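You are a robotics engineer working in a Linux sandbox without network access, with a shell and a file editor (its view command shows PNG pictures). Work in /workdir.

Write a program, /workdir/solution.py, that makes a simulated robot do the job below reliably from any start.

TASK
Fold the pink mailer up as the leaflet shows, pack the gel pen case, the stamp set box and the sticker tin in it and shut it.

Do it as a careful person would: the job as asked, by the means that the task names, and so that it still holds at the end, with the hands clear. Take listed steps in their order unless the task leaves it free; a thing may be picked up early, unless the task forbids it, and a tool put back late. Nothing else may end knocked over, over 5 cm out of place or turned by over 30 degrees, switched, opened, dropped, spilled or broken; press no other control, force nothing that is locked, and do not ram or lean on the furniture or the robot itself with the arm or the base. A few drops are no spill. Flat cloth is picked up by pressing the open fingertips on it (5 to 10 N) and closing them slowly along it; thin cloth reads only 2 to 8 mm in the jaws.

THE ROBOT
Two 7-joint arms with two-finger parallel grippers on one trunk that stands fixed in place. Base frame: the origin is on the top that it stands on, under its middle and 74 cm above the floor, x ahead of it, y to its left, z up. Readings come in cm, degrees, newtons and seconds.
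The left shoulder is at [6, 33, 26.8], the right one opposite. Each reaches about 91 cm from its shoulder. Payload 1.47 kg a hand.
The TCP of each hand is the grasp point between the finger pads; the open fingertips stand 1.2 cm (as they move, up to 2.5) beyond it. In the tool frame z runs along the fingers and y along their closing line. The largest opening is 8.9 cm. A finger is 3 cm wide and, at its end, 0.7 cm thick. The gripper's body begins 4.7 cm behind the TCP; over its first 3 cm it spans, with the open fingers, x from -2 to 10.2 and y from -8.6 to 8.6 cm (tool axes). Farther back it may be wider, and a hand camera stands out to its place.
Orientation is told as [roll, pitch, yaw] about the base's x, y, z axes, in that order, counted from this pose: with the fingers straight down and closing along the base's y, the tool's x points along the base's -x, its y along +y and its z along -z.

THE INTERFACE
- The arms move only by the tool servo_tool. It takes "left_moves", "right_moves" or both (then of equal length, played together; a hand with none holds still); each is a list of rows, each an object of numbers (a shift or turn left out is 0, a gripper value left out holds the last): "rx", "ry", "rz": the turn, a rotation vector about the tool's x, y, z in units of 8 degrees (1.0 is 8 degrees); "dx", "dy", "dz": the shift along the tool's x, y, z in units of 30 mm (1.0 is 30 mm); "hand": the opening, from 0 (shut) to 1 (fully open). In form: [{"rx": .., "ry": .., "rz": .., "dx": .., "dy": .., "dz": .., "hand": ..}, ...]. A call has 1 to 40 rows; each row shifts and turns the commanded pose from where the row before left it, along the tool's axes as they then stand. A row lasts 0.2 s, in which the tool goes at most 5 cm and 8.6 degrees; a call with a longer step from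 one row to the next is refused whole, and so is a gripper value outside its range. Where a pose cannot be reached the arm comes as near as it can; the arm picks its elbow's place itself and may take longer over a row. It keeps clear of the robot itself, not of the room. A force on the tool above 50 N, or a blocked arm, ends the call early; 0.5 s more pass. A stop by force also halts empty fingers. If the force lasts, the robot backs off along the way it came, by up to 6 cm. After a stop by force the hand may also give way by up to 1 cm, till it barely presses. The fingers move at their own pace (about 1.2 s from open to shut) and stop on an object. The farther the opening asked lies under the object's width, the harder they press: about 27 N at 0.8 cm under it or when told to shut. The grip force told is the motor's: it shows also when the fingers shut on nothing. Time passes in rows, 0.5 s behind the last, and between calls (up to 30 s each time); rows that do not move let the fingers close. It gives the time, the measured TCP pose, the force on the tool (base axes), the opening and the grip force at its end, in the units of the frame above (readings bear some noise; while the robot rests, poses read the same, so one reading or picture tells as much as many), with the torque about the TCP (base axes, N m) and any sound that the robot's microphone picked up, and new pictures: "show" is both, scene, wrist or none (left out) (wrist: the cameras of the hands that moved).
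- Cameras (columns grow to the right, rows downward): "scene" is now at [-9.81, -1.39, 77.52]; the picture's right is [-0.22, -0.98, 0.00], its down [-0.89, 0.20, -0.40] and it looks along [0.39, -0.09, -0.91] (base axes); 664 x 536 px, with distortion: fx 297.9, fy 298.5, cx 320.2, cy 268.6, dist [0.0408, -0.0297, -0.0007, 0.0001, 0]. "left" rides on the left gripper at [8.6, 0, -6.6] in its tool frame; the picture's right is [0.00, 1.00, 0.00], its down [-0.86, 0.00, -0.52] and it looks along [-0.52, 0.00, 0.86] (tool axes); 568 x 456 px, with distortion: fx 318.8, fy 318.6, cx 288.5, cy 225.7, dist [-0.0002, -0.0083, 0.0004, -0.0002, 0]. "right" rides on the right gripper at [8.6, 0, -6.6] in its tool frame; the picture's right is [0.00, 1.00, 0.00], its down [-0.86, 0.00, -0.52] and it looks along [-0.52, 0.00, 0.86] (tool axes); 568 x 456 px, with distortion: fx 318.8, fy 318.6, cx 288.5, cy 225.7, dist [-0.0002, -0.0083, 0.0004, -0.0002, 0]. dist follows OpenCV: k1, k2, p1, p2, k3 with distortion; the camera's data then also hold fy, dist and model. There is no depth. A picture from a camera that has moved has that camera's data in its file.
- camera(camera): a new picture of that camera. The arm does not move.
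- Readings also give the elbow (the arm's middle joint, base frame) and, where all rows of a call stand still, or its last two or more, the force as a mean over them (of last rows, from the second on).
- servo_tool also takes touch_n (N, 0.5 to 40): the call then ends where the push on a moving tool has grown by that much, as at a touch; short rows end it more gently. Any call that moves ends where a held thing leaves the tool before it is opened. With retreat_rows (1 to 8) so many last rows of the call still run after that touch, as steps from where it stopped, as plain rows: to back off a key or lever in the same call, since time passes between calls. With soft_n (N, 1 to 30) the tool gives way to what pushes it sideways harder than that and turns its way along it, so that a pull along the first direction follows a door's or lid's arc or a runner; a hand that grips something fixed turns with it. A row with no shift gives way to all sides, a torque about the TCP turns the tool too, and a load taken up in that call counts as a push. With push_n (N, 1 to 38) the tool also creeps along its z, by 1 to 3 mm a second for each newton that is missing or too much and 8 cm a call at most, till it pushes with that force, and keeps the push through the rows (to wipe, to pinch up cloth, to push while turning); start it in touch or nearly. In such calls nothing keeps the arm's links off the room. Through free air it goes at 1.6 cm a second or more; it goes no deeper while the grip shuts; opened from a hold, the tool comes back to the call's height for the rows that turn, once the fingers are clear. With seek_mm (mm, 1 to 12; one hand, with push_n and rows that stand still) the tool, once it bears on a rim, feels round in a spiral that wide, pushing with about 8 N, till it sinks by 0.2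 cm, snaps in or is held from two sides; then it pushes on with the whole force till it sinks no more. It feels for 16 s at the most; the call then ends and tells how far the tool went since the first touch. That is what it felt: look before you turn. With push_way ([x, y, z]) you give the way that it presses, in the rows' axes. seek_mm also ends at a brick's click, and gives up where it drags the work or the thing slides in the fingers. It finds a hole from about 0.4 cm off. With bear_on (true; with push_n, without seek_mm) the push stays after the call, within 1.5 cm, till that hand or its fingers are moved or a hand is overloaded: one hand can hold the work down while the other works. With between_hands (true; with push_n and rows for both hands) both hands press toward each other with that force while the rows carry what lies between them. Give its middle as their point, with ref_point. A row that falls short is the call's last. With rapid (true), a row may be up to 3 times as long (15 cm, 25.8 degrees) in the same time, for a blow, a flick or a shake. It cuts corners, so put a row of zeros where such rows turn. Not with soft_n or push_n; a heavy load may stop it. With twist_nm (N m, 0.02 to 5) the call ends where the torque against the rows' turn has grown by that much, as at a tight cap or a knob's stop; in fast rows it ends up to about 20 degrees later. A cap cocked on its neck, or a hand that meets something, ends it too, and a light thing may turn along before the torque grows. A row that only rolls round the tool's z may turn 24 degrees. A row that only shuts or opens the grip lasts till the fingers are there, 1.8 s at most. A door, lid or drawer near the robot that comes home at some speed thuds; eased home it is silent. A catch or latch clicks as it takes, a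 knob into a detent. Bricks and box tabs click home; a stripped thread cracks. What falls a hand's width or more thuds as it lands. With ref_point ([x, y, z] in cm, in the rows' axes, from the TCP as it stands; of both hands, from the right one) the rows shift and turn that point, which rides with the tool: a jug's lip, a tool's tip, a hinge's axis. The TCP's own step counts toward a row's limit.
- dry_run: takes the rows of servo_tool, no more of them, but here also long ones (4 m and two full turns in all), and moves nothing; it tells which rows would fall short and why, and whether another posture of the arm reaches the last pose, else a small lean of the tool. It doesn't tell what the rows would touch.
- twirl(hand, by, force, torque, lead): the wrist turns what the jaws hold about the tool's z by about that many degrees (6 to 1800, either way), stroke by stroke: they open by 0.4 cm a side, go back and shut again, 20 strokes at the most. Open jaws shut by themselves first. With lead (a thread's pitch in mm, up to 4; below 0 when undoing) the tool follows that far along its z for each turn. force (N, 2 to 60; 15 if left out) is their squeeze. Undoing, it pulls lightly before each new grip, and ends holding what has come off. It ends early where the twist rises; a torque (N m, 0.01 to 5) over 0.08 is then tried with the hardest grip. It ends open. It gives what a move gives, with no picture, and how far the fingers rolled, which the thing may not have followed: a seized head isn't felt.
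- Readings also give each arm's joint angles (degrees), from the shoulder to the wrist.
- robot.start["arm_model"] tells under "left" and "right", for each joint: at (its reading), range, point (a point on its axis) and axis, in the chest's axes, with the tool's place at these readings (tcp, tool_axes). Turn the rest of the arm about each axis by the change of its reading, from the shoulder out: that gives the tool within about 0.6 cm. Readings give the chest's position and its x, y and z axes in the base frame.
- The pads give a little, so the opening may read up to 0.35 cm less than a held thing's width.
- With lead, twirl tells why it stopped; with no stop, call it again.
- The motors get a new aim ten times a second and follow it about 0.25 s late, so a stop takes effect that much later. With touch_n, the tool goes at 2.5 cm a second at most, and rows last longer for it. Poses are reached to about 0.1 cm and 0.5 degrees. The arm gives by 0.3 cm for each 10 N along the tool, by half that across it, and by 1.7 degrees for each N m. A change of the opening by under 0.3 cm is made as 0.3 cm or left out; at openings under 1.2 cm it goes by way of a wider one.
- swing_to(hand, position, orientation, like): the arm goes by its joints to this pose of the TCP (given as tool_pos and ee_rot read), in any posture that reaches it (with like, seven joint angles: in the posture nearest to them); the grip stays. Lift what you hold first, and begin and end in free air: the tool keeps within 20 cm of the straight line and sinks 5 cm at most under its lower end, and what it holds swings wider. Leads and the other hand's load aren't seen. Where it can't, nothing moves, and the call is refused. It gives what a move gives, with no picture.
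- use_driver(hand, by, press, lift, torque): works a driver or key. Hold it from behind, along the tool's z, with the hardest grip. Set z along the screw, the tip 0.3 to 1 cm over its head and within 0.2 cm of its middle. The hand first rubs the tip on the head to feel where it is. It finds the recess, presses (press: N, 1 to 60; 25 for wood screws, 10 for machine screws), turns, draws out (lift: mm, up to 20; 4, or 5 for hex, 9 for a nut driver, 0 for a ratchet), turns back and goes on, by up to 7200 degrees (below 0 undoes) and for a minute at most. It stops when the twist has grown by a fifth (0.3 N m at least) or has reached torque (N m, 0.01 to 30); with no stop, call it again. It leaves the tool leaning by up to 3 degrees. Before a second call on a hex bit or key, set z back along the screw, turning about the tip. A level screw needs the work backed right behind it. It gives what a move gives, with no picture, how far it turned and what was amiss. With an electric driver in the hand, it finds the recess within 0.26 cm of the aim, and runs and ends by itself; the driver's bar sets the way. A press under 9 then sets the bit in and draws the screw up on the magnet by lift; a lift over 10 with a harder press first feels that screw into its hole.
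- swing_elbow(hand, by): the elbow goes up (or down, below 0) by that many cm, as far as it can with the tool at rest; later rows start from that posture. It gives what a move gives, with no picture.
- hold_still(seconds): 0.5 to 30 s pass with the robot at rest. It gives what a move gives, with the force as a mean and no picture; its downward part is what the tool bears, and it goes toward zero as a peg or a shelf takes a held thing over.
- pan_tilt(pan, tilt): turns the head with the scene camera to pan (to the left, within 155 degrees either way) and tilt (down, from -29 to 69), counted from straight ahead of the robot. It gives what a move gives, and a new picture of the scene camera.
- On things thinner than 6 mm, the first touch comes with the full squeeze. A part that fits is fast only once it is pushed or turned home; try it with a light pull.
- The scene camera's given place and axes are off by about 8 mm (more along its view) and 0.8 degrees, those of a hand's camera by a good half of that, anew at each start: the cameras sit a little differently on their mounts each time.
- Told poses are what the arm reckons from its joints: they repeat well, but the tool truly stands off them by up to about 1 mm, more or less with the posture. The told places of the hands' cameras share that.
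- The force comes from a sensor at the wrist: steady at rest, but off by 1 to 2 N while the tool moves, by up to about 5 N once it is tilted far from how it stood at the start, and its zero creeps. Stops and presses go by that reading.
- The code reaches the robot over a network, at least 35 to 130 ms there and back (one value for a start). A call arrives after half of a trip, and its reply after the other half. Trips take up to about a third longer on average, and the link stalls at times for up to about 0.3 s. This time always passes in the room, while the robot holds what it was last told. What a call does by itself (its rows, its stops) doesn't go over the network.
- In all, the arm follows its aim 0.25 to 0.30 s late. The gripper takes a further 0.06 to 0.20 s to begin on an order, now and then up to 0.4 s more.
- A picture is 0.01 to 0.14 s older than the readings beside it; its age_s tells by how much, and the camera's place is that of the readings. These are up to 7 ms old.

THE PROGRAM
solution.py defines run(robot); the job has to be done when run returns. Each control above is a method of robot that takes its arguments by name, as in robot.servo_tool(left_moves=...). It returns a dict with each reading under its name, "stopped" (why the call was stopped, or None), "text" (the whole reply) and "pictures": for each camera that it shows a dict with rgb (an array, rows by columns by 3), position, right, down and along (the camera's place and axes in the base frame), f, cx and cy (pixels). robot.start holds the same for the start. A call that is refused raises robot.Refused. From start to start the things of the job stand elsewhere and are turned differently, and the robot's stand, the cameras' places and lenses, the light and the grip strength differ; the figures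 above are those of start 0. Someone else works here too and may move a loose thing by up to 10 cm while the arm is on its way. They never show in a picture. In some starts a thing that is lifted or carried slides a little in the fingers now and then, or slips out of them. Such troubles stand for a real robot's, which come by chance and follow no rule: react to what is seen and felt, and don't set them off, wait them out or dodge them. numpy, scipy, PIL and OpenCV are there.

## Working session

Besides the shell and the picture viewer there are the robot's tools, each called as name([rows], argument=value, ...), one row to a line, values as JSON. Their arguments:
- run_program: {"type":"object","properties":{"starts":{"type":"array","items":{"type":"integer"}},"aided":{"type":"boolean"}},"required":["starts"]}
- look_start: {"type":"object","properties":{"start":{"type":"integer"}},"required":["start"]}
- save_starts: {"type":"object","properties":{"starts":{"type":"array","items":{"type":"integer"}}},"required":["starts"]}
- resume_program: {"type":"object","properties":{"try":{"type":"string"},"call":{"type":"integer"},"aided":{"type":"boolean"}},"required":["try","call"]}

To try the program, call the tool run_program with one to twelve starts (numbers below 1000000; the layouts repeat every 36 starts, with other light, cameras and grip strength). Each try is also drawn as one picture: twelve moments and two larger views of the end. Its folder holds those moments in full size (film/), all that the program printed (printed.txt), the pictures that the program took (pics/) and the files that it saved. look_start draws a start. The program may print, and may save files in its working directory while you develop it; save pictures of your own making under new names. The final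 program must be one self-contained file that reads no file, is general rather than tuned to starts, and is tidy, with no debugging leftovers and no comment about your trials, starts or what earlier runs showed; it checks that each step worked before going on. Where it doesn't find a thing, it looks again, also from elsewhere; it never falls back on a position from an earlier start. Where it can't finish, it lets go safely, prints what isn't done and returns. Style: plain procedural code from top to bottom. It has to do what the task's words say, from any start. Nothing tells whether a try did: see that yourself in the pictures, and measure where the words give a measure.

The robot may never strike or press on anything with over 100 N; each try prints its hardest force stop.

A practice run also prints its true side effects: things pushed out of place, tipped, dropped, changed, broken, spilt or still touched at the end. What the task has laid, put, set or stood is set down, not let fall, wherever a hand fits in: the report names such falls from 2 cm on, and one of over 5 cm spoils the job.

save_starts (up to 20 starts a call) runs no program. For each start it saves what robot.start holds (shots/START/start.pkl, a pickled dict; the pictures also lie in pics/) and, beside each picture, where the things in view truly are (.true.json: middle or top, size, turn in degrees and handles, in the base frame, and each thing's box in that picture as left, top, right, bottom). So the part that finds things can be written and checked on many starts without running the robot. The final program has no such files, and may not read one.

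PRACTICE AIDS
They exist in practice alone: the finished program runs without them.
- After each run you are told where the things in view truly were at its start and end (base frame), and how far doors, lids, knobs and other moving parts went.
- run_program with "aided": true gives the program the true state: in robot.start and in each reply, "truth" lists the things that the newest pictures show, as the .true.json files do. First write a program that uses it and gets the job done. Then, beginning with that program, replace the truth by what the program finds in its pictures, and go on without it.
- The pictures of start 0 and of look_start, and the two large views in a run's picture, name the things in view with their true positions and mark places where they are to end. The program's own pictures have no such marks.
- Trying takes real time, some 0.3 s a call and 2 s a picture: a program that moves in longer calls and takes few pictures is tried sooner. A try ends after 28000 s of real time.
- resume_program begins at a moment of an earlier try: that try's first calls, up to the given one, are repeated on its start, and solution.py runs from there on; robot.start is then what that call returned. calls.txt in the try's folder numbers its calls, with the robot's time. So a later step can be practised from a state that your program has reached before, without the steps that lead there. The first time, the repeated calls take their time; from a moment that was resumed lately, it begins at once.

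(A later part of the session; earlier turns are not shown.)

```bash
cd /workdir/dev; python3 sm.py 110 | grep -v 'left the tool\|item not seen\|sticks out' | cut -c1-190 | head -80; grep -h "on table\|untwist" ../runs/110_*/log.txt | grep -c untwist;  grep "on table False" ../runs/110_*/log.txt
```

```text
# 110_start447 [550s c294] Done: the mailer is folded, packed and shut.
   [208s c104] look r ok 0.61 moved(-0.1 -0.1 -1) back=81 | true (-0.1 -0.0 z0.8 y2 t4) back=79
      pressed 4 5 0.03 0.69 (-0.1 0.1 z0.2 y-1 t0) back=88 lid=-20
   [359s c202] look l ok 0.60 moved(0.0 -0.2 -1) | true (0.1 0.4 z0.2 y-0 t0)
   [388s c218] look l ok 0.55 moved(-0.1 -0.0 0) | true (0.2 0.4 z0.2 y-0 t0)
   [425s c235] look r BAD 0.44 moved(0.0 0.0 -0) | true (0.2 0.4 z0.2 y-0 t0)
# 110_start457 [512s c286] Done: the mailer is folded, packed and shut.
      pressed 4 6 0.04 0.59 (-0.3 -0.1 z0.2 y-0 t0) back=90 lid=-22
   [459s c264] look r ok 0.94 moved(0.5 -0.2 1) lid=-22 | true (-0.5 0.1 z0.2 y0 t0) lid=-22
   [512s c286] look r ok 0.93 moved(0.1 -0.3 -0) | true (-0.5 0.2 z0.2 y1 t0)
# 110_start463 [532s c295] Done: the mailer is folded, packed and shut.
   [198s c100] look r ok 0.59 moved(-0.1 -0.3 -2) back=79 | true (0.2 0.0 z1.1 y1 t6) lo=6 back=79
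      pressed 4 8 0.1 0.48 (-0.0 0.1 z0.2 y-0 t0) back=88 lid=-22
# 110_start464 [559s c325] Done: the mailer is folded, packed and shut.
      pressed 4 29 0.28 0.41 (-0.1 -0.4 z0.2 y-1 t0) back=92 lid=-20
   [254s c153] side left width 1.59 clicks 0 side left width 0.93 clicks 0
# 110_start465 [550s c306] Done: the mailer is folded, packed and shut.
   [39s c21] look r ok 0.95 moved(-1.0 0.1 -0) | true (0.5 0.3 z0.2 y-0 t0)
   [205s c104] look r ok 0.64 moved(-0.1 -0.1 -1) back=78 | true (-0.1 -0.0 z0.7 y2 t4) back=79
      pressed 4 5 0.09 0.55 (-0.2 0.0 z0.2 y-1 t0) rfe=88 back=89 lid=-22
# 110_start466 [619s c337] Done: the mailer is folded, packed and shut.
   [55s c26] look r ok 0.90 moved(-0.5 0.4 -0) | true (0.5 -0.2 z0.2 y-1 t0)
      pressed 4 4 0.06 0.83 (-0.1 -0.1 z0.2 y-0 t0) back=88 lid=-20
   [359s c201]   pick failed [ 0. -0.  0.]
   [376s c211]   pick failed [0. 0. 0.]
   [396s c225]   pick failed [-0. -0. -0.]
# 110_start467 [535s c294] Done: the mailer is folded, packed and shut.
   [48s c25] look l ok 0.95 moved(0.6 0.4 0) | true (-0.6 -0.3 z0.2 y-0 t0)
   [213s c109] look r ok 0.69 moved(-0.2 0.1 -0) back=81 | true (-0.0 -0.3 z0.8 y1 t4) back=79
      pressed 4 4 0.07 0.88 (-0.2 -0.2 z0.2 y-0 t0) back=88 lid=-19
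# 110_start468 [549s c298] Done: the mailer is folded, packed and shut.
   [42s c20] look l ok 0.94 moved(0.4 0.8 -0) | true (-0.2 -0.5 z0.2 y-0 t0)
      pressed 4 6 0.05 0.65 (-0.1 -0.3 z0.2 y-1 t0) back=88 lid=-21
   [370s c205] look r ok 0.63 moved(0.8 0.1 2) | true (-0.4 -0.3 z0.2 y-1 t0)
# 110_start469 [549s c287] Done: the mailer is folded, packed and shut.
   [194s c94] look r ok 0.62 moved(-0.1 -0.1 -1) back=79 | true (0.2 -0.3 z1.0 y2 t5) lo=5 back=79
      pressed 4 9 0.04 0.64 (-0.1 0.0 z0.2 y-1 t0) back=88 lid=-19
   [356s c193] short: left 5.4 [175.5 -70.8 -89.4  92.6 -69.7  69.8  -3.6] row 4 (row 4: joint 1 at its end (1 is at the shoulder)
   [357s c194] short: left 3.8 [175.2 -64.2 -92.7  92.2 -62.6  66.3  -5.4] row 1 (row 1: joint 1 at its end (1 is at the shoulder)
# 110_start470 [573s c301] Done: the mailer is folded, packed and shut.
   [47s c21] look r ok 0.96 moved(0.2 -0.8 -0) | true (0.1 0.5 z0.2 y0 t0)
   [151s c78] short: left 7.0 [  63.3   41.9  -75.3   73.7 -114.8  -94.8  175.7] row 3 (row 3: joint 6, 7 at its end (1 is at the shoulder)
      pressed 4 4 -0.03 0.58 (-0.0 -0.1 z0.2 y0 t0) back=88 lid=-19
   [371s c204] look l ok 0.52 moved(0.5 0.3 -1) | true (-0.1 0.1 z0.2 y0 t0)
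# 110_start472 [525s c293] Done: the mailer is folded, packed and shut.
   [197s c102] look r ok 0.58 moved(-0.1 -0.1 -2) back=82 | true (0.3 -0.2 z1.2 y2 t6) lo=6 back=79
      pressed 4 9 0.1 0.61 (-0.1 -0.1 z0.2 y-0 t0) rbe=87 rfe=86 back=87 lid=-20
# 110_start473 [568s c306] Done: the mailer is folded, packed and shut.
   [44s c22] look l ok 0.95 moved(0.2 0.4 -0) | true (-0.5 -0.1 z0.2 y0 t0)
      pressed 4 7 0.07 0.7 (-0.1 -0.1 z0.2 y0 t0) back=88 lid=-21
39
../runs/110_start457/log.txt:[57s c34]   on table False
../runs/110_start464/log.txt:[59s c35]   on table False
```

View /workdir/runs/110_start469/film.png

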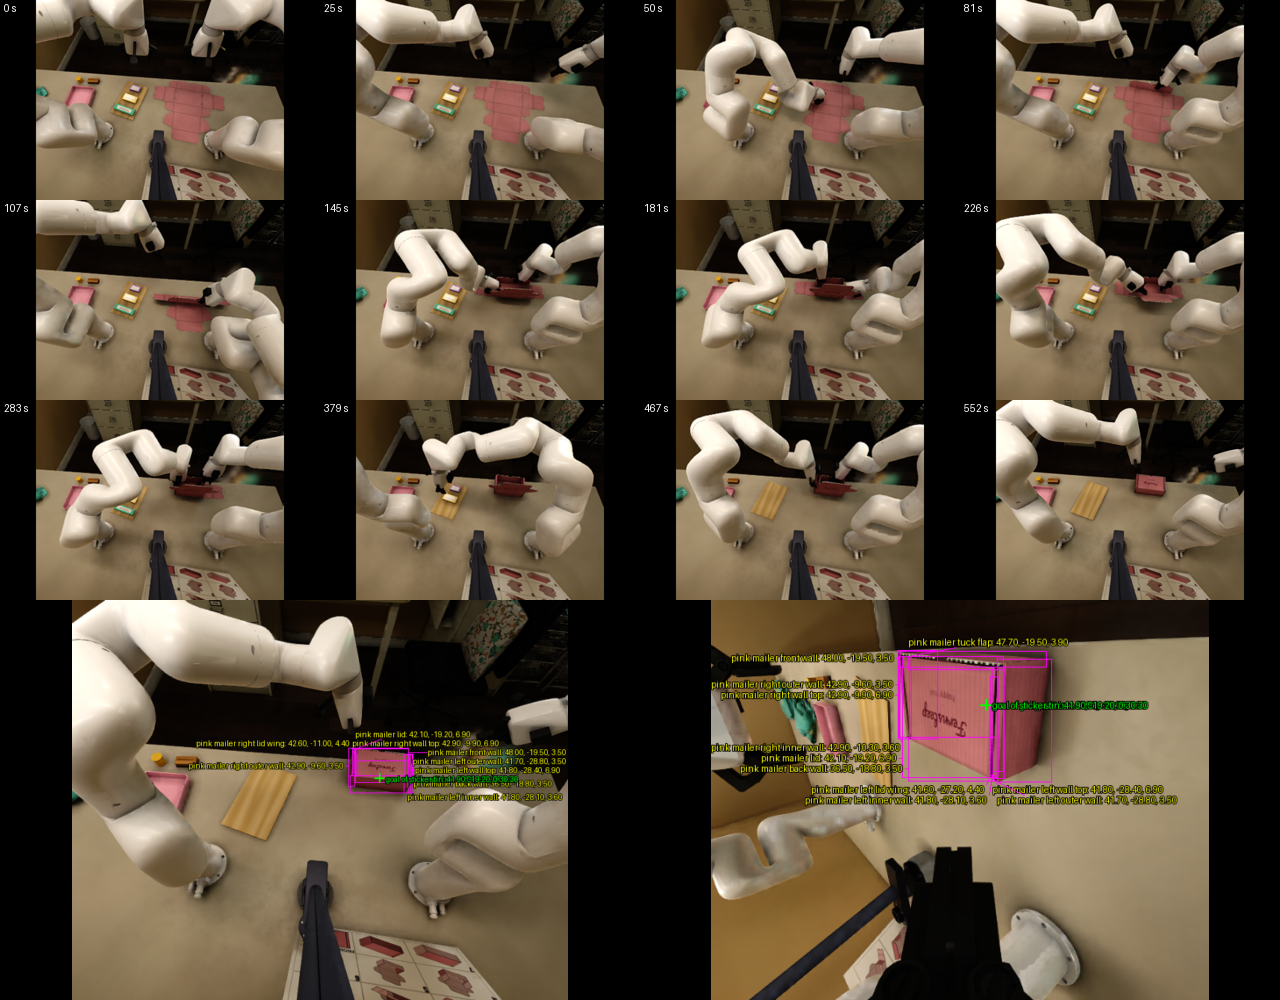

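```bash
cd /workdir/dev; awk '/== pack_item gel/,/== shut/' ../runs/110_start466/log.txt | cut -c1-170 | head -50; grep -B6 -A6 "short: left 5.4" ../runs/110_start469/log.txt | cut -c1-200;  grep -B8 -A4 "short: left 7.0" ../runs/110_start470/log.txt | cut -c1-200
```

```text
[339s c191] == pack_item gel pen case
[339s c191]   with left 1 3.3
[344s c192]   cross low 0 5.6
[349s c194]   item fit 0.69 off 1.1 true at (-0.0 0.1 z1.5 y0 t0)
[349s c194]   item fit 0.65 off 1.1 true at (0.1 0.2 z1.4 y0 t0)
[349s c194]   item fit 0.71 off 1.0 true at (0.0 0.0 z1.4 y0 t0)
[351s c196]   item fit 0.5 off 0.6 true at (-0.0 0.1 z1.5 y-3 t0)
[351s c196]   item not seen 0.01
[351s c196]   item fit 0.69 off 0.1 true at (-0.1 0.1 z1.4 y0 t0)
[351s c196]   free spot 0.0 0.0
[359s c201] stopped: stopped in row 5 (left hand): the held thing left the tool; the commanded pose is now the measured one
[359s c201]   pick failed [ 0. -0.  0.]
[365s c204]   with left 1 3.3
[365s c204] untwist left [ 17.  -7. -59. 102.  -7.  82. -41.] [-46.  -2.  -0.  91.  -0.  91. -46.]
[369s c207]   cross low 0 31.1
[374s c209]   item fit 0.67 off 0.7 true at (0.1 0.1 z1.5 y0 t0)
[374s c209]   item fit 0.54 off 0.1 true at (0.1 0.1 z1.4 y0 t0)
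[374s c209]   item fit 0.67 off 0.1 true at (-0.1 0.1 z1.4 y1 t0)
[376s c211]   item fit 0.52 off 0.7 true at (-0.0 0.1 z1.5 y-3 t0)
[376s c211]   item not seen 0.01
[376s c211]   item fit 0.61 off 3.4 true at (0.0 0.0 z1.4 y-1 t0)
[376s c211]   free spot 6.0 -1.0
[376s c211]   pick failed [0. 0. 0.]
[379s c213]   with left 1 3.3
[379s c213] untwist left [-16. -44.  17. 162.  13.  61. -19.] [  2. -40.  -1. 123.  -0.  98.  -7.]
[384s c216]   cross low 0 28.3
[385s c218]   item fit 0.62 off 0.7 true at (0.1 0.1 z1.5 y0 t0)
[385s c218]   item fit 0.76 off 0.1 true at (0.1 0.2 z1.4 y0 t0)
[385s c218]   item fit 0.7 off 0.2 true at (0.0 0.0 z1.4 y0 t0)
[387s c220]   item fit 0.53 off 0.0 true at (0.1 0.1 z1.5 y0 t0)
[387s c220]   item not seen 0.15
[387s c220]   item fit 0.69 off 0.0 true at (0.0 0.0 z1.4 y0 t0)
[387s c220]   free spot 5.7 -1.0
[396s c225]   pick failed [-0. -0. -0.]
[399s c227]   with left 1 3.3
[399s c227] untwist left [ 42. -77. -43. 173. -42.  82.  30.] [  1. -53.   0. 128.   0. 104.  -7.]
[406s c230]   cross low 0 30.5
[408s c232]   item fit 0.63 off 0.0 true at (0.1 0.1 z1.5 y0 t0)
[408s c232]   item fit 0.61 off 0.0 true at (0.1 0.2 z1.4 y0 t0)
[408s c232]   item fit 0.69 off 0.1 true at (-0.0 0.1 z1.4 y0 t0)
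[411s c234]   item fit 0.53 off 0.6 true at (0.1 0.1 z1.5 y-3 t0)
[411s c234]   item not seen 0.01
[411s c234]   item fit 0.7 off 0.2 true at (-0.0 0.1 z1.4 y-1 t0)
[411s c234]   free spot 0.0 0.0
[418s c239]   cross low 0 4.7
[428s c242]   put True 3.94 [-0. -1.  2.]
[430s c244]   cross low 0 3.9
[432s c246] look l ok 0.80 moved(0.0 0.0 -0) | true (0.2 0.0 z0.2 y0 t0)
[432s c246]   item fit 0.74 off 0.2 true at (-0.1 -0.0 z1.1 y0 t0)
[432s c246]   in box [ 1.4  0.  90.1]
[333s c182]   item not seen 0.04
[333s c182]   item fit 0.71 off 0.0 true at (-0.1 0.1 z1.4 y-1 t0)
[333s c182]   free spot 0.0 0.0
[340s c187]   cross low 1 4.4
[352s c190]   put True 3.91 [-0.  0.  3.]
[355s c192]   cross low 0 3.7
[356s c193] short: left 5.4 [175.5 -70.8 -89.4  92.6 -69.7  69.8  -3.6] ['left hand out of reach, approached as far as the arm can: row 4 (row 4: joint 1 at its end (1 is at the shoulder); short by 2.
[356s c193]   cross high
[357s c194] short: left 3.8 [175.2 -64.2 -92.7  92.2 -62.6  66.3  -5.4] ['left hand out of reach, approached as far as the arm can: row 1 (row 1: joint 1 at its end (1 is at the shoulder); short by 0.
[362s c197] look l ok 0.75 moved(0.4 0.3 -2) | true (-0.1 0.0 z0.2 y0 t0)
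[362s c197]   item fit 0.77 off 0.4 true at (0.0 -0.1 z1.1 y-1 t0)
[362s c197]   in box [ 0.8  0.1 92.4]
[362s c197] == pack_item stamp set box
[104s c54]   tilt 0.0
[108s c55] == raise_back right
[110s c58] look l ok 0.96 moved(0.2 0.0 0) | true (-0.0 -0.1 z0.2 y-0 t0)
[110s c58]   pin back 0
[129s c70]   tip 110 0.6 [-2. -2. 18.]
[130s c71]   tip 120 0.6 [-5.  1. 18.]
[132s c72]   tip 130 0.6 [-3. -0.  8.]
[149s c77] untwist left [  53.   31.  -46.   87. -131.  -72.  176.] [ 26.  -6.  -0. 101.  23.  75.  21.]
[151s c78] short: left 7.0 [  63.3   41.9  -75.3   73.7 -114.8  -94.8  175.7] ['left hand out of reach, approached as far as the arm can: row 3 (row 3: joint 6, 7 at its end (1 is at the shoulder); sh
[156s c81] look l ok 0.95 moved(-0.1 0.0 0) back=66 | true (0.1 -0.1 z0.2 y-0 t0) back=66
[156s c81] plan inner 0 [] (np.float64(0.0), np.float64(0.1))
[156s c81] == fold_ears left
[180s c88] look l ok 0.95 moved(0.0 0.0 0) back=73 | true (0.1 -0.1 z0.3 y-1 t1) back=72
```

run_program(starts=[471,476,477,478,479,480,481,482,485,487,491,498], aided=true)

```text
start 471: the program ran to its end; ended at 260 s after 144 calls; force stops 0; side effects: none; picture: runs/111_start471/film.png
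truly, at the start (base frame, cm): pink mailer middle [67.9, -43.8, 0.2], turned 106.0 degrees; gel pen case middle [46.7, -25.8, 1.4], turned 169.0 degrees; pink mailer inside top [67.5, -44.0, 0.3], turned 106.0 degrees; stamp set box middle [48.3, -17.5, 1.5], turned 169.0 degrees; sticker tin middle [50.0, -9.1, 1.4], turned 169.0 degrees; mailer leaflet middle [30.8, -66.5, 13.3], turned 136.0 degrees; pink mailer tuck flap middle [42.3, -51.2, 0.2], turned to -0.0 degrees (shut 90.0, open 0.0); pink mailer lid middle [50.6, -48.8, 0.2], turned to -0.0 degrees (shut 90.0, open 0.0); order board middle [48.3, -17.5, 0.3], turned 169.0 degrees; pink mailer right lid wing middle [47.5, -38.3, 0.2], turned to 0.0 degrees (shut 90.0, open 0.0); pink mailer left lid wing middle [53.6, -59.3, 0.2], turned to 0.0 degrees (shut 90.0, open 0.0); burnisher middle [30.0, 14.5, 1.2], turned 139.0 degrees; pink mailer back wall middle [59.2, -46.4, 0.2], turned to -0.0 degrees (shut 90.0, open 0.0); pink mailer right back ear middle [56.0, -35.0, 0.2], turned to 0.0 degrees (shut 90.0, open 0.0); pink mailer left back ear middle [62.6, -57.7, 0.2], turned to 0.0 degrees (shut 90.0, open 0.0); caddy middle [16.6, 6.7, 1.8], turned 135.0 degrees
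truly, at the end (base frame, cm): pink mailer middle [66.2, -44.1, 0.2], turned 104.0 degrees; gel pen case middle [46.7, -25.8, 1.4], turned 169.0 degrees; pink mailer inside top [65.8, -44.2, 0.3], turned 104.0 degrees; stamp set box middle [48.3, -17.5, 1.5], turned 169.0 degrees; sticker tin middle [50.0, -9.1, 1.4], turned 169.0 degrees; pink mailer right inner wall middle [61.3, -24.4, 0.2], turned to 0.1 degrees (shut 90.0, open 0.0); pink mailer left wall top middle [70.2, -60.2, 0.2], turned to -0.0 degrees (shut 90.0, open 0.0); pink mailer right wall top middle [62.2, -27.9, 0.2], turned to 0.1 degrees (shut 90.0, open 0.0); pink mailer left inner wall middle [71.1, -63.7, 0.2], turned to -0.0 degrees (shut 90.0, open 0.0); pink mailer left front ear middle [77.7, -53.4, 0.2], turned to 0.0 degrees (shut 90.0, open 0.0); pink mailer left outer wall middle [69.3, -56.6, 0.2], turned to 0.0 degrees (shut 90.0, open 0.0); pink mailer right front ear middle [72.0, -30.5, 0.2], turned to 0.0 degrees (shut 90.0, open 0.0); pink mailer right outer wall middle [63.0, -31.5, 0.2], turned to 0.2 degrees (shut 90.0, open 0.0); pink mailer left back ear middle [60.3, -57.7, 0.2], turned to 0.0 degrees (shut 90.0, open 0.0); pink mailer right back ear middle [54.6, -34.8, 0.2], turned to 0.2 degrees (shut 90.0, open 0.0); pink mailer front wall middle [75.0, -41.9, 0.2], turned to 0.1 degrees (shut 90.0, open 0.0)
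truly, parts that move: pink mailer tuck flap turns from 90 (shut) to 0 (open) degrees: -0 at the start, -0 to -0 on the way, -0 at the end; pink mailer lid turns from 90 (shut) to 0 (open) degrees: -0 at the start, -0 to -0 on the way, 0 at the end; pink mailer right lid wing turns from 90 (shut) to 0 (open) degrees: 0 at the start, 0 to 0.1 on the way, 0.1 at the end; pink mailer left lid wing turns from 90 (shut) to 0 (open) degrees: 0 at the start, 0 to 0 on the way, 0 at the end; pink mailer back wall turns from 90 (shut) to 0 (open) degrees: -0 at the start, -0 to -0 on the way, 0 at the end; pink mailer right back ear turns from 90 (shut) to 0 (open) degrees: 0 at the start, 0 to 0.2 on the way, 0.2 at the end; pink mailer left back ear turns from 90 (shut) to 0 (open) degrees: 0 at the start, 0 to 0 on the way, 0 at the end; pink mailer front wall turns from 90 (shut) to 0 (open) degrees: 0 at the start, 0 to 0.1 on the way, 0.1 at the end
Not done: folding the mailer, packing it, shutting it; the front wall could not be raised.

start 476: the program ran to its end; ended at 514 s after 289 calls; force stops 0; side effects: none; picture: runs/111_start476/film.png
truly, at the start (base frame, cm): pink mailer middle [29.1, -21.7, 0.2], turned 73.0 degrees; gel pen case middle [24.7, 10.6, 1.4], turned 154.0 degrees; pink mailer inside top [28.8, -21.6, 0.3], turned 73.0 degrees; stamp set box middle [28.4, 18.3, 1.5], turned 154.0 degrees; sticker tin middle [32.1, 25.9, 1.4], turned 154.0 degrees; pink mailer front wall middle [37.8, -24.4, 0.2], turned to 0.0 degrees (shut 90.0, open 0.0); pink mailer right front ear middle [41.1, -13.1, 0.2], turned to -0.0 degrees (shut 90.0, open 0.0); pink mailer left front ear middle [34.3, -35.6, 0.2], turned to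 -0.0 degrees (shut 90.0, open 0.0); pink mailer right outer wall middle [32.9, -9.4, 0.2], turned to -0.0 degrees (shut 90.0, open 0.0); order board middle [28.4, 18.3, 0.3], turned 154.0 degrees; pink mailer right wall top middle [34.0, -5.8, 0.2], turned to 0.0 degrees (shut 90.0, open 0.0); pink mailer left outer wall middle [25.4, -34.1, 0.2], turned to -0.0 degrees (shut 90.0, open 0.0); pink mailer back wall middle [20.4, -19.1, 0.2], turned to -0.0 degrees (shut 90.0, open 0.0); pink mailer right inner wall middle [35.0, -2.4, 0.2], turned to 0.0 degrees (shut 90.0, open 0.0); pink mailer left wall top middle [24.3, -37.7, 0.2], turned to 0.0 degrees (shut 90.0, open 0.0); pink mailer right back ear middle [24.0, -7.8, 0.2], turned to 0.0 degrees (shut 90.0, open 0.0)
truly, at the end (base frame, cm): pink mailer middle [43.1, -22.8, 0.2], turned 85.0 degrees; pink mailer inside top [42.7, -22.8, 0.3], turned 85.0 degrees; stamp set box middle [43.7, -22.9, 2.8], turned 85.0 degrees; sticker tin middle [43.2, -22.8, 4.4], turned 86.0 degrees; pink mailer right wall top middle [43.9, -13.6, 6.9], turned to 87.8 degrees (shut 90.0, open 0.0); pink mailer right lid wing middle [43.5, -14.6, 4.3], turned to 96.4 degrees (shut 90.0, open 0.0); pink mailer lid middle [42.9, -22.8, 6.7], turned to 91.5 degrees (shut 90.0, open 0.0); pink mailer right inner wall middle [43.8, -13.9, 3.6], turned to 91.6 degrees (shut 90.0, open 0.0); pink mailer right outer wall middle [43.9, -13.2, 3.5], turned to 89.6 degrees (shut 90.0, open 0.0); pink mailer left wall top middle [42.3, -32.0, 6.9], turned to 85.3 degrees (shut 90.0, open 0.0); pink mailer tuck flap middle [48.5, -23.3, 3.6], turned to 88.1 degrees (shut 90.0, open 0.0); pink mailer front wall middle [48.8, -23.3, 3.5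], turned to 90.5 degrees (shut 90.0, open 0.0); pink mailer back wall middle [37.3, -22.3, 3.5], turned to 89.7 degrees (shut 90.0, open 0.0); pink mailer left outer wall middle [42.3, -32.4, 3.5], turned to 89.6 degrees (shut 90.0, open 0.0); pink mailer left lid wing middle [42.2, -30.8, 4.3], turned to 99.5 degrees (shut 90.0, open 0.0); pink mailer left inner wall middle [42.3, -31.7, 3.6], turned to 94.0 degrees (shut 90.0, open 0.0)
truly, parts that move: pink mailer front wall turns from 90 (shut) to 0 (open) degrees: 0 at the start, -43.9 to 91 on the way, 90.5 at the end; pink mailer right front ear turns from 90 (shut) to 0 (open) degrees: -0 at the start, -0 to 164.7 on the way, 89.5 at the end; pink mailer left front ear turns from 90 (shut) to 0 (open) degrees: -0 at the start, -0 to 163.9 on the way, 89.5 at the end; pink mailer right outer wall turns from 90 (shut) to 0 (open) degrees: -0 at the start, -0.5 to 90.4 on the way, 89.6 at the end; pink mailer right wall top turns from 90 (shut) to 0 (open) degrees: 0 at the start, 0 to 90.2 on the way, 87.8 at the end; pink mailer left outer wall turns from 90 (shut) to 0 (open) degrees: -0 at the start, -1.7 to 90.3 on the way, 89.6 at the end; pink mailer back wall turns from 90 (shut) to 0 (open) degrees: -0 at the start, -0 to 137.2 on the way, 89.7 at the end; pink mailer right inner wall turns from 90 (shut) to 0 (open) degrees: 0 at the start, 0 to 109.1 on the way, 91.6 at the end
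Done: the mailer is folded, packed and shut.

start 477: the program ran to its end; ended at 599 s after 333 calls; force stops 0; side effects: none; picture: runs/111_start477/film.png
truly, at the start (base frame, cm): pink mailer middle [39.6, -24.0, 0.2], turned 97.0 degrees; gel pen case middle [17.6, 19.8, 1.4], turned -2.0 degrees; pink mailer inside top [39.2, -24.0, 0.3], turned 97.0 degrees; stamp set box middle [17.4, 11.3, 1.5], turned -2.0 degrees; sticker tin middle [17.1, 2.8, 1.4], turned -2.0 degrees; pink mailer right inner wall middle [37.2, -3.8, 0.2], turned to 0.0 degrees (shut 90.0, open 0.0); pink mailer left wall top middle [41.5, -40.5, 0.2], turned to 0.0 degrees (shut 90.0, open 0.0); pink mailer left outer wall middle [41.1, -36.8, 0.2], turned to -0.0 degrees (shut 90.0, open 0.0); pink mailer left inner wall middle [42.0, -44.1, 0.2], turned to 0.0 degrees (shut 90.0, open 0.0); pink mailer left front ear middle [49.9, -34.6, 0.2], turned to -0.0 degrees (shut 90.0, open 0.0); pink mailer right wall top middle [37.6, -7.4, 0.2], turned to 0.0 degrees (shut 90.0, open 0.0); pink mailer right outer wall middle [38.0, -11.1, 0.2], turned to -0.0 degrees (shut 90.0, open 0.0); pink mailer left back ear middle [32.0, -36.7, 0.2], turned to 0.0 degrees (shut 90.0, open 0.0); pink mailer right front ear middle [47.1, -11.2, 0.2], turned to -0.0 degrees (shut 90.0, open 0.0); pink mailer front wall middle [48.6, -22.9, 0.2], turned to -0.0 degrees (shut 90.0, open 0.0); pink mailer right back ear middle [29.3, -13.3, 0.2], turned to 0.0 degrees (shut 90.0, open 0.0)
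truly, at the end (base frame, cm): pink mailer middle [44.3, -21.3, 0.2], turned 91.0 degrees; pink mailer inside top [43.9, -21.3, 0.3], turned 91.0 degrees; stamp set box middle [45.2, -21.7, 2.8], turned 90.0 degrees; sticker tin middle [44.1, -21.3, 4.4], turned -89.0 degrees; pink mailer right wall top middle [44.2, -12.0, 6.9], turned to 84.3 degrees (shut 90.0, open 0.0); pink mailer right lid wing middle [44.0, -13.0, 4.4], turned to 94.5 degrees (shut 90.0, open 0.0); pink mailer lid middle [44.0, -21.3, 6.9], turned to 90.1 degrees (shut 90.0, open 0.0); pink mailer right inner wall middle [44.2, -12.4, 3.6], turned to 95.0 degrees (shut 90.0, open 0.0); pink mailer right outer wall middle [44.2, -11.7, 3.5], turned to 89.6 degrees (shut 90.0, open 0.0); pink mailer tuck flap middle [49.7, -21.2, 4.0], turned to 89.5 degrees (shut 90.0, open 0.0); pink mailer back wall middle [38.5, -21.3, 3.5], turned to 89.4 degrees (shut 90.0, open 0.0); pink mailer front wall middle [50.0, -21.2, 3.5], turned to 90.4 degrees (shut 90.0, open 0.0); pink mailer left wall top middle [44.4, -30.5, 6.9], turned to 81.9 degrees (shut 90.0, open 0.0); pink mailer left outer wall middle [44.4, -30.9, 3.5], turned to 89.6 degrees (shut 90.0, open 0.0); pink mailer left lid wing middle [44.2, -29.4, 4.4], turned to 97.9 degrees (shut 90.0, open 0.0); pink mailer left inner wall middle [44.4, -30.2, 3.7], turned to 97.5 degrees (shut 90.0, open 0.0)
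truly, parts that move: pink mailer right inner wall turns from 90 (shut) to 0 (open) degrees: 0 at the start, 0 to 108.8 on the way, 95 at the end; pink mailer left wall top turns from 90 (shut) to 0 (open) degrees: 0 at the start, -0.1 to 81.9 on the way, 81.9 at the end; pink mailer left outer wall turns from 90 (shut) to 0 (open) degrees: -0 at the start, -2 to 90.3 on the way, 89.6 at the end; pink mailer left inner wall turns from 90 (shut) to 0 (open) degrees: 0 at the start, -0.1 to 103.6 on the way, 97.5 at the end; pink mailer left front ear turns from 90 (shut) to 0 (open) degrees: -0 at the start, -0 to 164.4 on the way, 89.5 at the end; pink mailer right wall top turns from 90 (shut) to 0 (open) degrees: 0 at the start, 0 to 85 on the way, 84.3 at the end; pink mailer right outer wall turns from 90 (shut) to 0 (open) degrees: -0 at the start, -0.3 to 90.4 on the way, 89.6 at the end; pink mailer left back ear turns from 90 (shut) to 0 (open) degrees: 0 at the start, -0.5 to 161.5 on the way, 89.5 at the end
Done: the mailer is folded, packed and shut.

start 478: the program ran to its end; ended at 539 s after 309 calls; force stops 0; side effects: none; picture: runs/111_start478/film.png
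truly, at the start (base frame, cm): pink mailer middle [25.0, -17.5, 0.2], turned 56.0 degrees; gel pen case middle [27.3, 19.1, 1.4], turned 177.0 degrees; pink mailer inside top [24.7, -17.2, 0.3], turned 56.0 degrees; stamp set box middle [27.7, 27.6, 1.5], turned 177.0 degrees; sticker tin middle [28.2, 36.1, 1.4], turned 177.0 degrees; pink mailer right front ear middle [39.0, -12.6, 0.2], turned to -0.0 degrees (shut 90.0, open 0.0); pink mailer right wall top middle [34.3, -3.6, 0.2], turned to 0.0 degrees (shut 90.0, open 0.0); pink mailer right outer wall middle [32.2, -6.7, 0.2], turned to -0.0 degrees (shut 90.0, open 0.0); pink mailer right inner wall middle [36.3, -0.6, 0.2], turned to 0.0 degrees (shut 90.0, open 0.0); order board middle [27.7, 27.6, 0.3], turned 177.0 degrees; pink mailer right back ear middle [24.1, -2.7, 0.2], turned to 0.0 degrees (shut 90.0, open 0.0); pink mailer front wall middle [32.5, -22.5, 0.2], turned to 0.0 degrees (shut 90.0, open 0.0); pink mailer back wall middle [17.4, -12.4, 0.2], turned to -0.0 degrees (shut 90.0, open 0.0); pink mailer right lid wing middle [16.1, 1.7, 0.2], turned to 0.0 degrees (shut 90.0, open 0.0); pink mailer left front ear middle [25.9, -32.3, 0.2], turned to -0.0 degrees (shut 90.0, open 0.0); pink mailer lid middle [10.0, -7.4, 0.2], turned to -0.0 degrees (shut 90.0, open 0.0)
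truly, at the end (base frame, cm): pink mailer middle [38.5, -19.9, 0.2], turned 87.0 degrees; gel pen case middle [39.5, -20.2, 1.1], turned 88.0 degrees; stamp set box middle [38.9, -19.7, 2.8], turned -93.0 degrees; sticker tin middle [38.4, -19.7, 4.4], turned 87.0 degrees; pink mailer right wall top middle [38.9, -10.6, 6.9], turned to 86.7 degrees (shut 90.0, open 0.0); pink mailer right lid wing middle [38.6, -11.7, 4.3], turned to 95.2 degrees (shut 90.0, open 0.0); pink mailer right inner wall middle [38.9, -11.0, 3.6], turned to 92.7 degrees (shut 90.0, open 0.0); pink mailer right outer wall middle [38.9, -10.3, 3.5], turned to 89.6 degrees (shut 90.0, open 0.0); pink mailer lid middle [38.2, -19.9, 6.8], turned to 91.3 degrees (shut 90.0, open 0.0); pink mailer left wall top middle [38.0, -29.1, 6.9], turned to 88.4 degrees (shut 90.0, open 0.0); pink mailer tuck flap middle [43.8, -20.2, 3.7], turned to 88.3 degrees (shut 90.0, open 0.0); pink mailer back wall middle [32.7, -19.6, 3.5], turned to 89.5 degrees (shut 90.0, open 0.0); pink mailer front wall middle [44.2, -20.2, 3.5], turned to 90.3 degrees (shut 90.0, open 0.0); pink mailer left outer wall middle [38.0, -29.5, 3.5], turned to 89.6 degrees (shut 90.0, open 0.0); pink mailer left lid wing middle [37.8, -28.0, 4.3], turned to 98.0 degrees (shut 90.0, open 0.0); pink mailer left inner wall middle [38.0, -28.8, 3.6], turned to 91.0 degrees (shut 90.0, open 0.0)
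truly, parts that move: pink mailer right front ear turns from 90 (shut) to 0 (open) degrees: -0 at the start, -0 to 165.7 on the way, 89.5 at the end; pink mailer right wall top turns from 90 (shut) to 0 (open) degrees: 0 at the start, 0 to 88.3 on the way, 86.7 at the end; pink mailer right outer wall turns from 90 (shut) to 0 (open) degrees: -0 at the start, -1.3 to 90.4 on the way, 89.6 at the end; pink mailer right inner wall turns from 90 (shut) to 0 (open) degrees: 0 at the start, 0 to 108.9 on the way, 92.7 at the end; pink mailer right back ear turns from 90 (shut) to 0 (open) degrees: 0 at the start, 0 to 161.7 on the way, 89.5 at the end; pink mailer front wall turns from 90 (shut) to 0 (open) degrees: 0 at the start, -43.1 to 91 on the way, 90.3 at the end; pink mailer back wall turns from 90 (shut) to 0 (open) degrees: -0 at the start, -0 to 136.8 on the way, 89.5 at the end; pink mailer right lid wing turns from 90 (shut) to 0 (open) degrees: 0 at the start, -0.3 to 164.7 on the way, 95.2 at the end
Done: the mailer is folded, packed and shut.

start 479: the program ran to its end; ended at 496 s after 308 calls; force stops 0; side effects: none; picture: runs/111_start479/film.png
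truly, at the start (base frame, cm): pink mailer middle [17.5, -16.4, 0.2], turned 45.0 degrees; gel pen case middle [42.1, 3.7, 1.4], turned 155.0 degrees; pink mailer inside top [17.2, -16.1, 0.3], turned 45.0 degrees; stamp set box middle [45.7, 11.4, 1.5], turned 155.0 degrees; sticker tin middle [49.2, 19.1, 1.4], turned 155.0 degrees; order board middle [45.7, 11.4, 0.3], turned 155.0 degrees; pink mailer right front ear middle [32.2, -14.4, 0.2], turned to -0.0 degrees (shut 90.0, open 0.0); pink mailer front wall middle [23.9, -22.9, 0.2], turned to 0.0 degrees (shut 90.0, open 0.0); pink mailer right inner wall middle [31.9, -2.1, 0.2], turned to 0.0 degrees (shut 90.0, open 0.0); pink mailer right outer wall middle [26.7, -7.3, 0.2], turned to -0.0 degrees (shut 90.0, open 0.0); pink mailer right wall top middle [29.3, -4.7, 0.2], turned to 0.0 degrees (shut 90.0, open 0.0); burnisher middle [71.1, 26.5, 1.2], turned 49.0 degrees; pink mailer left front ear middle [15.5, -31.1, 0.2], turned to -0.0 degrees (shut 90.0, open 0.0); pink mailer right back ear middle [19.5, -1.7, 0.2], turned to 0.0 degrees (shut 90.0, open 0.0); caddy middle [63.3, 40.0, 1.8], turned 45.0 degrees; pink mailer right lid wing middle [12.5, 4.1, 0.2], turned to 0.0 degrees (shut 90.0, open 0.0)
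truly, at the end (base frame, cm): pink mailer middle [19.6, -11.5, 5.8], turned 104.0 degrees; gel pen case middle [42.1, 3.7, 1.4], turned 155.0 degrees; pink mailer inside top [19.2, -11.6, 5.6], turned 104.0 degrees; stamp set box middle [45.7, 11.5, 1.5], turned 155.0 degrees; sticker tin middle [49.2, 19.2, 1.4], turned 155.0 degrees; pink mailer right front ear middle [21.9, 0.7, 13.7], turned to -23.8 degrees (shut 90.0, open 0.0); pink mailer right inner wall middle [17.5, 8.4, 4.9], turned to 0.0 degrees (shut 90.0, open 0.0); pink mailer right wall top middle [17.4, 4.8, 5.3], turned to 0.2 degrees (shut 90.0, open 0.0); pink mailer right outer wall middle [17.3, 1.1, 5.8], turned to -17.8 degrees (shut 90.0, open 0.0); pink mailer front wall middle [23.8, -10.8, 13.8], turned to 9.9 degrees (shut 90.0, open 0.0); order board middle [45.6, 11.5, 0.3], turned 155.0 degrees; pink mailer left front ear middle [26.5, -22.3, 13.2], turned to 0.0 degrees (shut 90.0, open 0.0); pink mailer right back ear middle [10.6, -1.4, 1.3], turned to 0.8 degrees (shut 90.0, open 0.0); pink mailer back wall middle [13.3, -12.9, 0.8], turned to 56.2 degrees (shut 90.0, open 0.0); pink mailer left outer wall middle [22.7, -24.1, 5.3], turned to -1.9 degrees (shut 90.0, open 0.0); pink mailer right lid wing middle [2.0, -4.4, 1.0], turned to 0.5 degrees (shut 90.0, open 0.0)
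truly, parts that move: pink mailer right front ear turns from 90 (shut) to 0 (open) degrees: -0 at the start, -23.8 to 0.5 on the way, -23.8 at the end; pink mailer front wall turns from 90 (shut) to 0 (open) degrees: 0 at the start, -6.7 to 89.6 on the way, 9.9 at the end; pink mailer right inner wall turns from 90 (shut) to 0 (open) degrees: 0 at the start, 0 to 0.3 on the way, 0 at the end; pink mailer right outer wall turns from 90 (shut) to 0 (open) degrees: -0 at the start, -27.2 to 0.1 on the way, -17.8 at the end; pink mailer right wall top turns from 90 (shut) to 0 (open) degrees: 0 at the start, 0 to 0.5 on the way, 0.2 at the end; pink mailer left front ear turns from 90 (shut) to 0 (open) degrees: -0 at the start, -0 to 0.1 on the way, 0 at the end; pink mailer right back ear turns from 90 (shut) to 0 (open) degrees: 0 at the start, 0 to 0.8 on the way, 0.8 at the end; pink mailer right lid wing turns from 90 (shut) to 0 (open) degrees: 0 at the start, 0 to 0.5 on the way, 0.5 at the end
Not done: folding the mailer, packing it, shutting it; the mailer is not to be seen as it should be.

start 480: the program ran to its end; ended at 549 s after 299 calls; force stops 0; side effects: none; picture: runs/111_start480/film.png
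truly, at the start (base frame, cm): pink mailer middle [25.8, -23.4, 0.2], turned 56.0 degrees; gel pen case middle [28.9, 13.4, 1.4], turned -175.0 degrees; pink mailer inside top [25.4, -23.2, 0.3], turned 56.0 degrees; stamp set box middle [28.1, 21.8, 1.5], turned -175.0 degrees; sticker tin middle [27.3, 30.3, 1.4], turned -175.0 degrees; pink mailer right front ear middle [39.8, -18.5, 0.2], turned to -0.0 degrees (shut 90.0, open 0.0); pink mailer right wall top middle [35.0, -9.5, 0.2], turned to 0.0 degrees (shut 90.0, open 0.0); pink mailer right outer wall middle [32.9, -12.6, 0.2], turned to -0.0 degrees (shut 90.0, open 0.0); pink mailer right inner wall middle [37.0, -6.5, 0.2], turned to 0.0 degrees (shut 90.0, open 0.0); pink mailer front wall middle [33.3, -28.4, 0.2], turned to 0.0 degrees (shut 90.0, open 0.0); order board middle [28.1, 21.8, 0.3], turned -175.0 degrees; pink mailer right back ear middle [24.8, -8.6, 0.2], turned to 0.0 degrees (shut 90.0, open 0.0); pink mailer back wall middle [18.2, -18.3, 0.2], turned to -0.0 degrees (shut 90.0, open 0.0); pink mailer left front ear middle [26.7, -38.2, 0.2], turned to -0.0 degrees (shut 90.0, open 0.0); pink mailer right lid wing middle [16.8, -4.3, 0.2], turned to 0.0 degrees (shut 90.0, open 0.0); pink mailer left outer wall middle [18.6, -34.2, 0.2], turned to -0.0 degrees (shut 90.0, open 0.0)
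truly, at the end (base frame, cm): pink mailer middle [39.1, -20.2, 0.2], turned 86.0 degrees; gel pen case middle [40.1, -20.4, 1.1], turned -94.0 degrees; pink mailer inside top [38.7, -20.1, 0.3], turned 86.0 degrees; stamp set box middle [39.6, -20.2, 2.8], turned -94.0 degrees; sticker tin middle [39.1, -20.4, 4.4], turned -95.0 degrees; pink mailer right wall top middle [39.8, -10.9, 6.9], turned to 87.0 degrees (shut 90.0, open 0.0); pink mailer right lid wing middle [39.5, -12.0, 4.3], turned to 95.3 degrees (shut 90.0, open 0.0); pink mailer lid middle [38.9, -20.1, 6.8], turned to 91.4 degrees (shut 90.0, open 0.0); pink mailer right inner wall middle [39.8, -11.3, 3.6], turned to 92.3 degrees (shut 90.0, open 0.0); pink mailer right outer wall middle [39.8, -10.6, 3.5], turned to 89.6 degrees (shut 90.0, open 0.0); pink mailer left wall top middle [38.4, -29.4, 6.9], turned to 81.7 degrees (shut 90.0, open 0.0); pink mailer tuck flap middle [44.5, -20.6, 3.7], turned to 88.2 degrees (shut 90.0, open 0.0); pink mailer front wall middle [44.8, -20.6, 3.5], turned to 90.2 degrees (shut 90.0, open 0.0); pink mailer back wall middle [33.3, -19.7, 3.5], turned to 89.5 degrees (shut 90.0, open 0.0); pink mailer left outer wall middle [38.3, -29.7, 3.5], turned to 89.6 degrees (shut 90.0, open 0.0); pink mailer left lid wing middle [38.2, -28.2, 4.3], turned to 99.2 degrees (shut 90.0, open 0.0)
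truly, parts that move: pink mailer right front ear turns from 90 (shut) to 0 (open) degrees: -0 at the start, -0 to 163.6 on the way, 89.5 at the end; pink mailer right wall top turns from 90 (shut) to 0 (open) degrees: 0 at the start, 0 to 89 on the way, 87 at the end; pink mailer right outer wall turns from 90 (shut) to 0 (open) degrees: -0 at the start, -0.7 to 90.4 on the way, 89.6 at the end; pink mailer right inner wall turns from 90 (shut) to 0 (open) degrees: 0 at the start, 0 to 109 on the way, 92.3 at the end; pink mailer front wall turns from 90 (shut) to 0 (open) degrees: 0 at the start, -42.9 to 90.9 on the way, 90.2 at the end; pink mailer right back ear turns from 90 (shut) to 0 (open) degrees: 0 at the start, 0 to 159.5 on the way, 89.5 at the end; pink mailer back wall turns from 90 (shut) to 0 (open) degrees: -0 at the start, -0 to 137 on the way, 89.5 at the end; pink mailer left front ear turns from 90 (shut) to 0 (open) degrees: -0 at the start, -0 to 163.6 on the way, 89.5 at the end
Done: the mailer is folded, packed and shut.

start 481: the program ran to its end; ended at 602 s after 338 calls; force stops 1, the hardest at 50 N; side effects: none; picture: runs/111_start481/film.png
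truly, at the start (base frame, cm): pink mailer middle [19.8, -22.3, 0.2], turned 88.0 degrees; gel pen case middle [10.7, 14.0, 1.4], turned 97.0 degrees; pink mailer inside top [19.4, -22.3, 0.3], turned 88.0 degrees; stamp set box middle [19.1, 15.1, 1.5], turned 97.0 degrees; sticker tin middle [27.5, 16.2, 1.4], turned 97.0 degrees; pink mailer left front ear middle [28.3, -34.5, 0.2], turned to -0.0 degrees (shut 90.0, open 0.0); pink mailer front wall middle [28.9, -22.7, 0.2], turned to 0.0 degrees (shut 90.0, open 0.0); pink mailer right front ear middle [29.3, -10.9, 0.2], turned to -0.0 degrees (shut 90.0, open 0.0); order board middle [19.1, 15.1, 0.3], turned 97.0 degrees; pink mailer left outer wall middle [19.3, -35.3, 0.2], turned to -0.0 degrees (shut 90.0, open 0.0); pink mailer left wall top middle [19.1, -38.9, 0.2], turned to 0.0 degrees (shut 90.0, open 0.0); pink mailer right inner wall middle [20.6, -2.1, 0.2], turned to 0.0 degrees (shut 90.0, open 0.0); pink mailer left inner wall middle [19.0, -42.6, 0.2], turned to 0.0 degrees (shut 90.0, open 0.0); pink mailer right wall top middle [20.5, -5.7, 0.2], turned to 0.0 degrees (shut 90.0, open 0.0); pink mailer right outer wall middle [20.3, -9.4, 0.2], turned to -0.0 degrees (shut 90.0, open 0.0); pink mailer left back ear middle [10.4, -33.7, 0.2], turned to 0.0 degrees (shut 90.0, open 0.0)
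truly, at the end (base frame, cm): pink mailer middle [33.9, -30.3, 0.2], turned 91.0 degrees; pink mailer inside top [33.5, -30.3, 0.3], turned 91.0 degrees; stamp set box middle [34.6, -30.2, 2.8], turned 91.0 degrees; sticker tin middle [34.0, -30.9, 4.4], turned 91.0 degrees; pink mailer right wall top middle [33.8, -21.1, 6.9], turned to 84.8 degrees (shut 90.0, open 0.0); pink mailer right lid wing middle [33.6, -22.1, 4.2], turned to 94.5 degrees (shut 90.0, open 0.0); pink mailer right inner wall middle [33.8, -21.5, 3.6], turned to 94.5 degrees (shut 90.0, open 0.0); pink mailer right outer wall middle [33.8, -20.7, 3.5], turned to 89.6 degrees (shut 90.0, open 0.0); pink mailer lid middle [33.8, -30.3, 6.7], turned to 91.5 degrees (shut 90.0, open 0.0); pink mailer tuck flap middle [39.4, -30.3, 3.6], turned to 88.1 degrees (shut 90.0, open 0.0); pink mailer front wall middle [39.7, -30.3, 3.5], turned to 90.4 degrees (shut 90.0, open 0.0); pink mailer back wall middle [28.2, -30.4, 3.5], turned to 90.0 degrees (shut 90.0, open 0.0); pink mailer left wall top middle [34.1, -39.6, 6.9], turned to 84.8 degrees (shut 90.0, open 0.0); pink mailer left outer wall middle [34.1, -39.9, 3.5], turned to 89.6 degrees (shut 90.0, open 0.0); pink mailer left lid wing middle [33.9, -38.6, 4.2], turned to 94.9 degrees (shut 90.0, open 0.0); pink mailer left inner wall middle [34.1, -39.2, 3.6], turned to 94.5 degrees (shut 90.0, open 0.0)
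truly, parts that move: pink mailer left front ear turns from 90 (shut) to 0 (open) degrees: -0 at the start, -0 to 164.6 on the way, 89.5 at the end; pink mailer front wall turns from 90 (shut) to 0 (open) degrees: 0 at the start, -42.4 to 91 on the way, 90.4 at the end; pink mailer right front ear turns from 90 (shut) to 0 (open) degrees: -0 at the start, -0 to 166.9 on the way, 89.5 at the end; pink mailer left outer wall turns from 90 (shut) to 0 (open) degrees: -0 at the start, -1.9 to 90 on the way, 89.6 at the end; pink mailer left wall top turns from 90 (shut) to 0 (open) degrees: 0 at the start, -0.1 to 85.2 on the way, 84.8 at the end; pink mailer right inner wall turns from 90 (shut) to 0 (open) degrees: 0 at the start, -0.1 to 108.8 on the way, 94.5 at the end; pink mailer left inner wall turns from 90 (shut) to 0 (open) degrees: 0 at the start, -0.1 to 108.4 on the way, 94.5 at the end; pink mailer right wall top turns from 90 (shut) to 0 (open) degrees: 0 at the start, -0.1 to 85.8 on the way, 84.8 at the end
Done: the mailer is folded, packed and shut.

start 482: the program ran to its end; ended at 553 s after 302 calls; force stops 0; side effects: none; picture: runs/111_start482/film.png
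truly, at the start (base frame, cm): pink mailer middle [37.6, 19.6, 0.2], turned 111.0 degrees; gel pen case middle [15.6, 68.0, 1.4], turned 9.0 degrees; pink mailer inside top [37.2, 19.4, 0.3], turned 111.0 degrees; stamp set box middle [16.9, 59.6, 1.5], turned 9.0 degrees; sticker tin middle [18.1, 51.2, 1.4], turned 9.0 degrees; pink mailer left wall top middle [43.7, 4.1, 0.2], turned to 0.0 degrees (shut 90.0, open 0.0); pink mailer left inner wall middle [45.0, 0.7, 0.2], turned to 0.0 degrees (shut 90.0, open 0.0); pink mailer left outer wall middle [42.3, 7.5, 0.2], turned to 0.0 degrees (shut 90.0, open 0.0); pink mailer left front ear middle [50.2, 11.9, 0.2], turned to -0.0 degrees (shut 90.0, open 0.0); pink mailer left back ear middle [33.6, 5.3, 0.2], turned to 0.0 degrees (shut 90.0, open 0.0); pink mailer front wall middle [46.0, 22.9, 0.2], turned to -0.0 degrees (shut 90.0, open 0.0); pink mailer left lid wing middle [24.8, 2.8, 0.2], turned to 0.0 degrees (shut 90.0, open 0.0); pink mailer back wall middle [29.1, 16.2, 0.2], turned to 0.0 degrees (shut 90.0, open 0.0); pink mailer lid middle [20.8, 13.0, 0.2], turned to 0.0 degrees (shut 90.0, open 0.0); order board middle [16.9, 59.6, 0.3], turned 9.0 degrees; pink mailer right front ear middle [41.6, 33.8, 0.2], turned to -0.0 degrees (shut 90.0, open 0.0)
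truly, at the end (base frame, cm): pink mailer left wall top middle [42.1, 11.1, 6.9], turned to 86.6 degrees (shut 90.0, open 0.0); pink mailer left lid wing middle [41.8, 12.1, 4.3], turned to 94.2 degrees (shut 90.0, open 0.0); pink mailer lid middle [41.3, 20.3, 6.8], turned to 91.4 degrees (shut 90.0, open 0.0); pink mailer left inner wall middle [42.1, 11.5, 3.6], turned to 92.8 degrees (shut 90.0, open 0.0); pink mailer left outer wall middle [42.1, 10.8, 3.5], turned to 89.6 degrees (shut 90.0, open 0.0); pink mailer right wall top middle [40.8, 29.6, 6.9], turned to 87.9 degrees (shut 90.0, open 0.0); pink mailer tuck flap middle [46.9, 20.7, 3.7], turned to 88.2 degrees (shut 90.0, open 0.0); pink mailer front wall middle [47.2, 20.7, 3.5], turned to 90.5 degrees (shut 90.0, open 0.0); pink mailer back wall middle [35.7, 19.9, 3.5], turned to 89.5 degrees (shut 90.0, open 0.0); pink mailer right outer wall middle [40.8, 29.9, 3.5], turned to 89.6 degrees (shut 90.0, open 0.0); pink mailer right lid wing middle [40.7, 28.3, 4.3], turned to 99.5 degrees (shut 90.0, open 0.0); pink mailer right inner wall middle [40.9, 29.2, 3.6], turned to 91.5 degrees (shut 90.0, open 0.0); order board middle [16.9, 59.6, 0.3], turned 9.0 degrees
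truly, parts that move: pink mailer left wall top turns from 90 (shut) to 0 (open) degrees: 0 at the start, 0 to 88.6 on the way, 86.6 at the end; pink mailer left inner wall turns from 90 (shut) to 0 (open) degrees: 0 at the start, 0 to 109.1 on the way, 92.8 at the end; pink mailer left outer wall turns from 90 (shut) to 0 (open) degrees: 0 at the start, -0.7 to 90.4 on the way, 89.6 at the end; pink mailer left front ear turns from 90 (shut) to 0 (open) degrees: -0 at the start, -0 to 165 on the way, 89.5 at the end; pink mailer left back ear turns from 90 (shut) to 0 (open) degrees: 0 at the start, 0 to 159.9 on the way, 89.5 at the end; pink mailer front wall turns from 90 (shut) to 0 (open) degrees: -0 at the start, -43.2 to 91.1 on the way, 90.5 at the end; pink mailer left lid wing turns from 90 (shut) to 0 (open) degrees: 0 at the start, 0 to 162.8 on the way, 94.2 at the end; pink mailer back wall turns from 90 (shut) to 0 (open) degrees: 0 at the start, 0 to 137.2 on the way, 89.5 at the end
Done: the mailer is folded, packed and shut.

start 485: the program ran to its end; ended at 667 s after 365 calls; force stops 0; side effects: none; picture: runs/111_start485/film.png
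truly, at the start (base frame, cm): pink mailer middle [33.8, -47.5, 0.2], turned 55.0 degrees; gel pen case middle [29.9, -7.3, 1.4], turned -154.0 degrees; pink mailer inside top [33.5, -47.3, 0.3], turned 55.0 degrees; stamp set box middle [26.3, 0.3, 1.5], turned -154.0 degrees; sticker tin middle [22.6, 8.0, 1.4], turned -154.0 degrees; pink mailer front wall middle [41.3, -52.6, 0.2], turned to 0.0 degrees (shut 90.0, open 0.0); pink mailer left front ear middle [34.5, -62.3, 0.2], turned to -0.0 degrees (shut 90.0, open 0.0); pink mailer right front ear middle [47.9, -42.9, 0.2], turned to -0.0 degrees (shut 90.0, open 0.0); pink mailer left outer wall middle [26.4, -58.1, 0.2], turned to -0.0 degrees (shut 90.0, open 0.0); order board middle [26.3, 0.3, 0.3], turned -154.0 degrees; pink mailer right outer wall middle [41.2, -36.8, 0.2], turned to -0.0 degrees (shut 90.0, open 0.0); pink mailer back wall middle [26.3, -42.3, 0.2], turned to -0.0 degrees (shut 90.0, open 0.0); pink mailer left wall top middle [24.3, -61.2, 0.2], turned to 0.0 degrees (shut 90.0, open 0.0); pink mailer right wall top middle [43.2, -33.8, 0.2], turned to 0.0 degrees (shut 90.0, open 0.0); pink mailer right back ear middle [33.1, -32.7, 0.2], turned to 0.0 degrees (shut 90.0, open 0.0); pink mailer left inner wall middle [22.3, -64.2, 0.2], turned to 0.0 degrees (shut 90.0, open 0.0)
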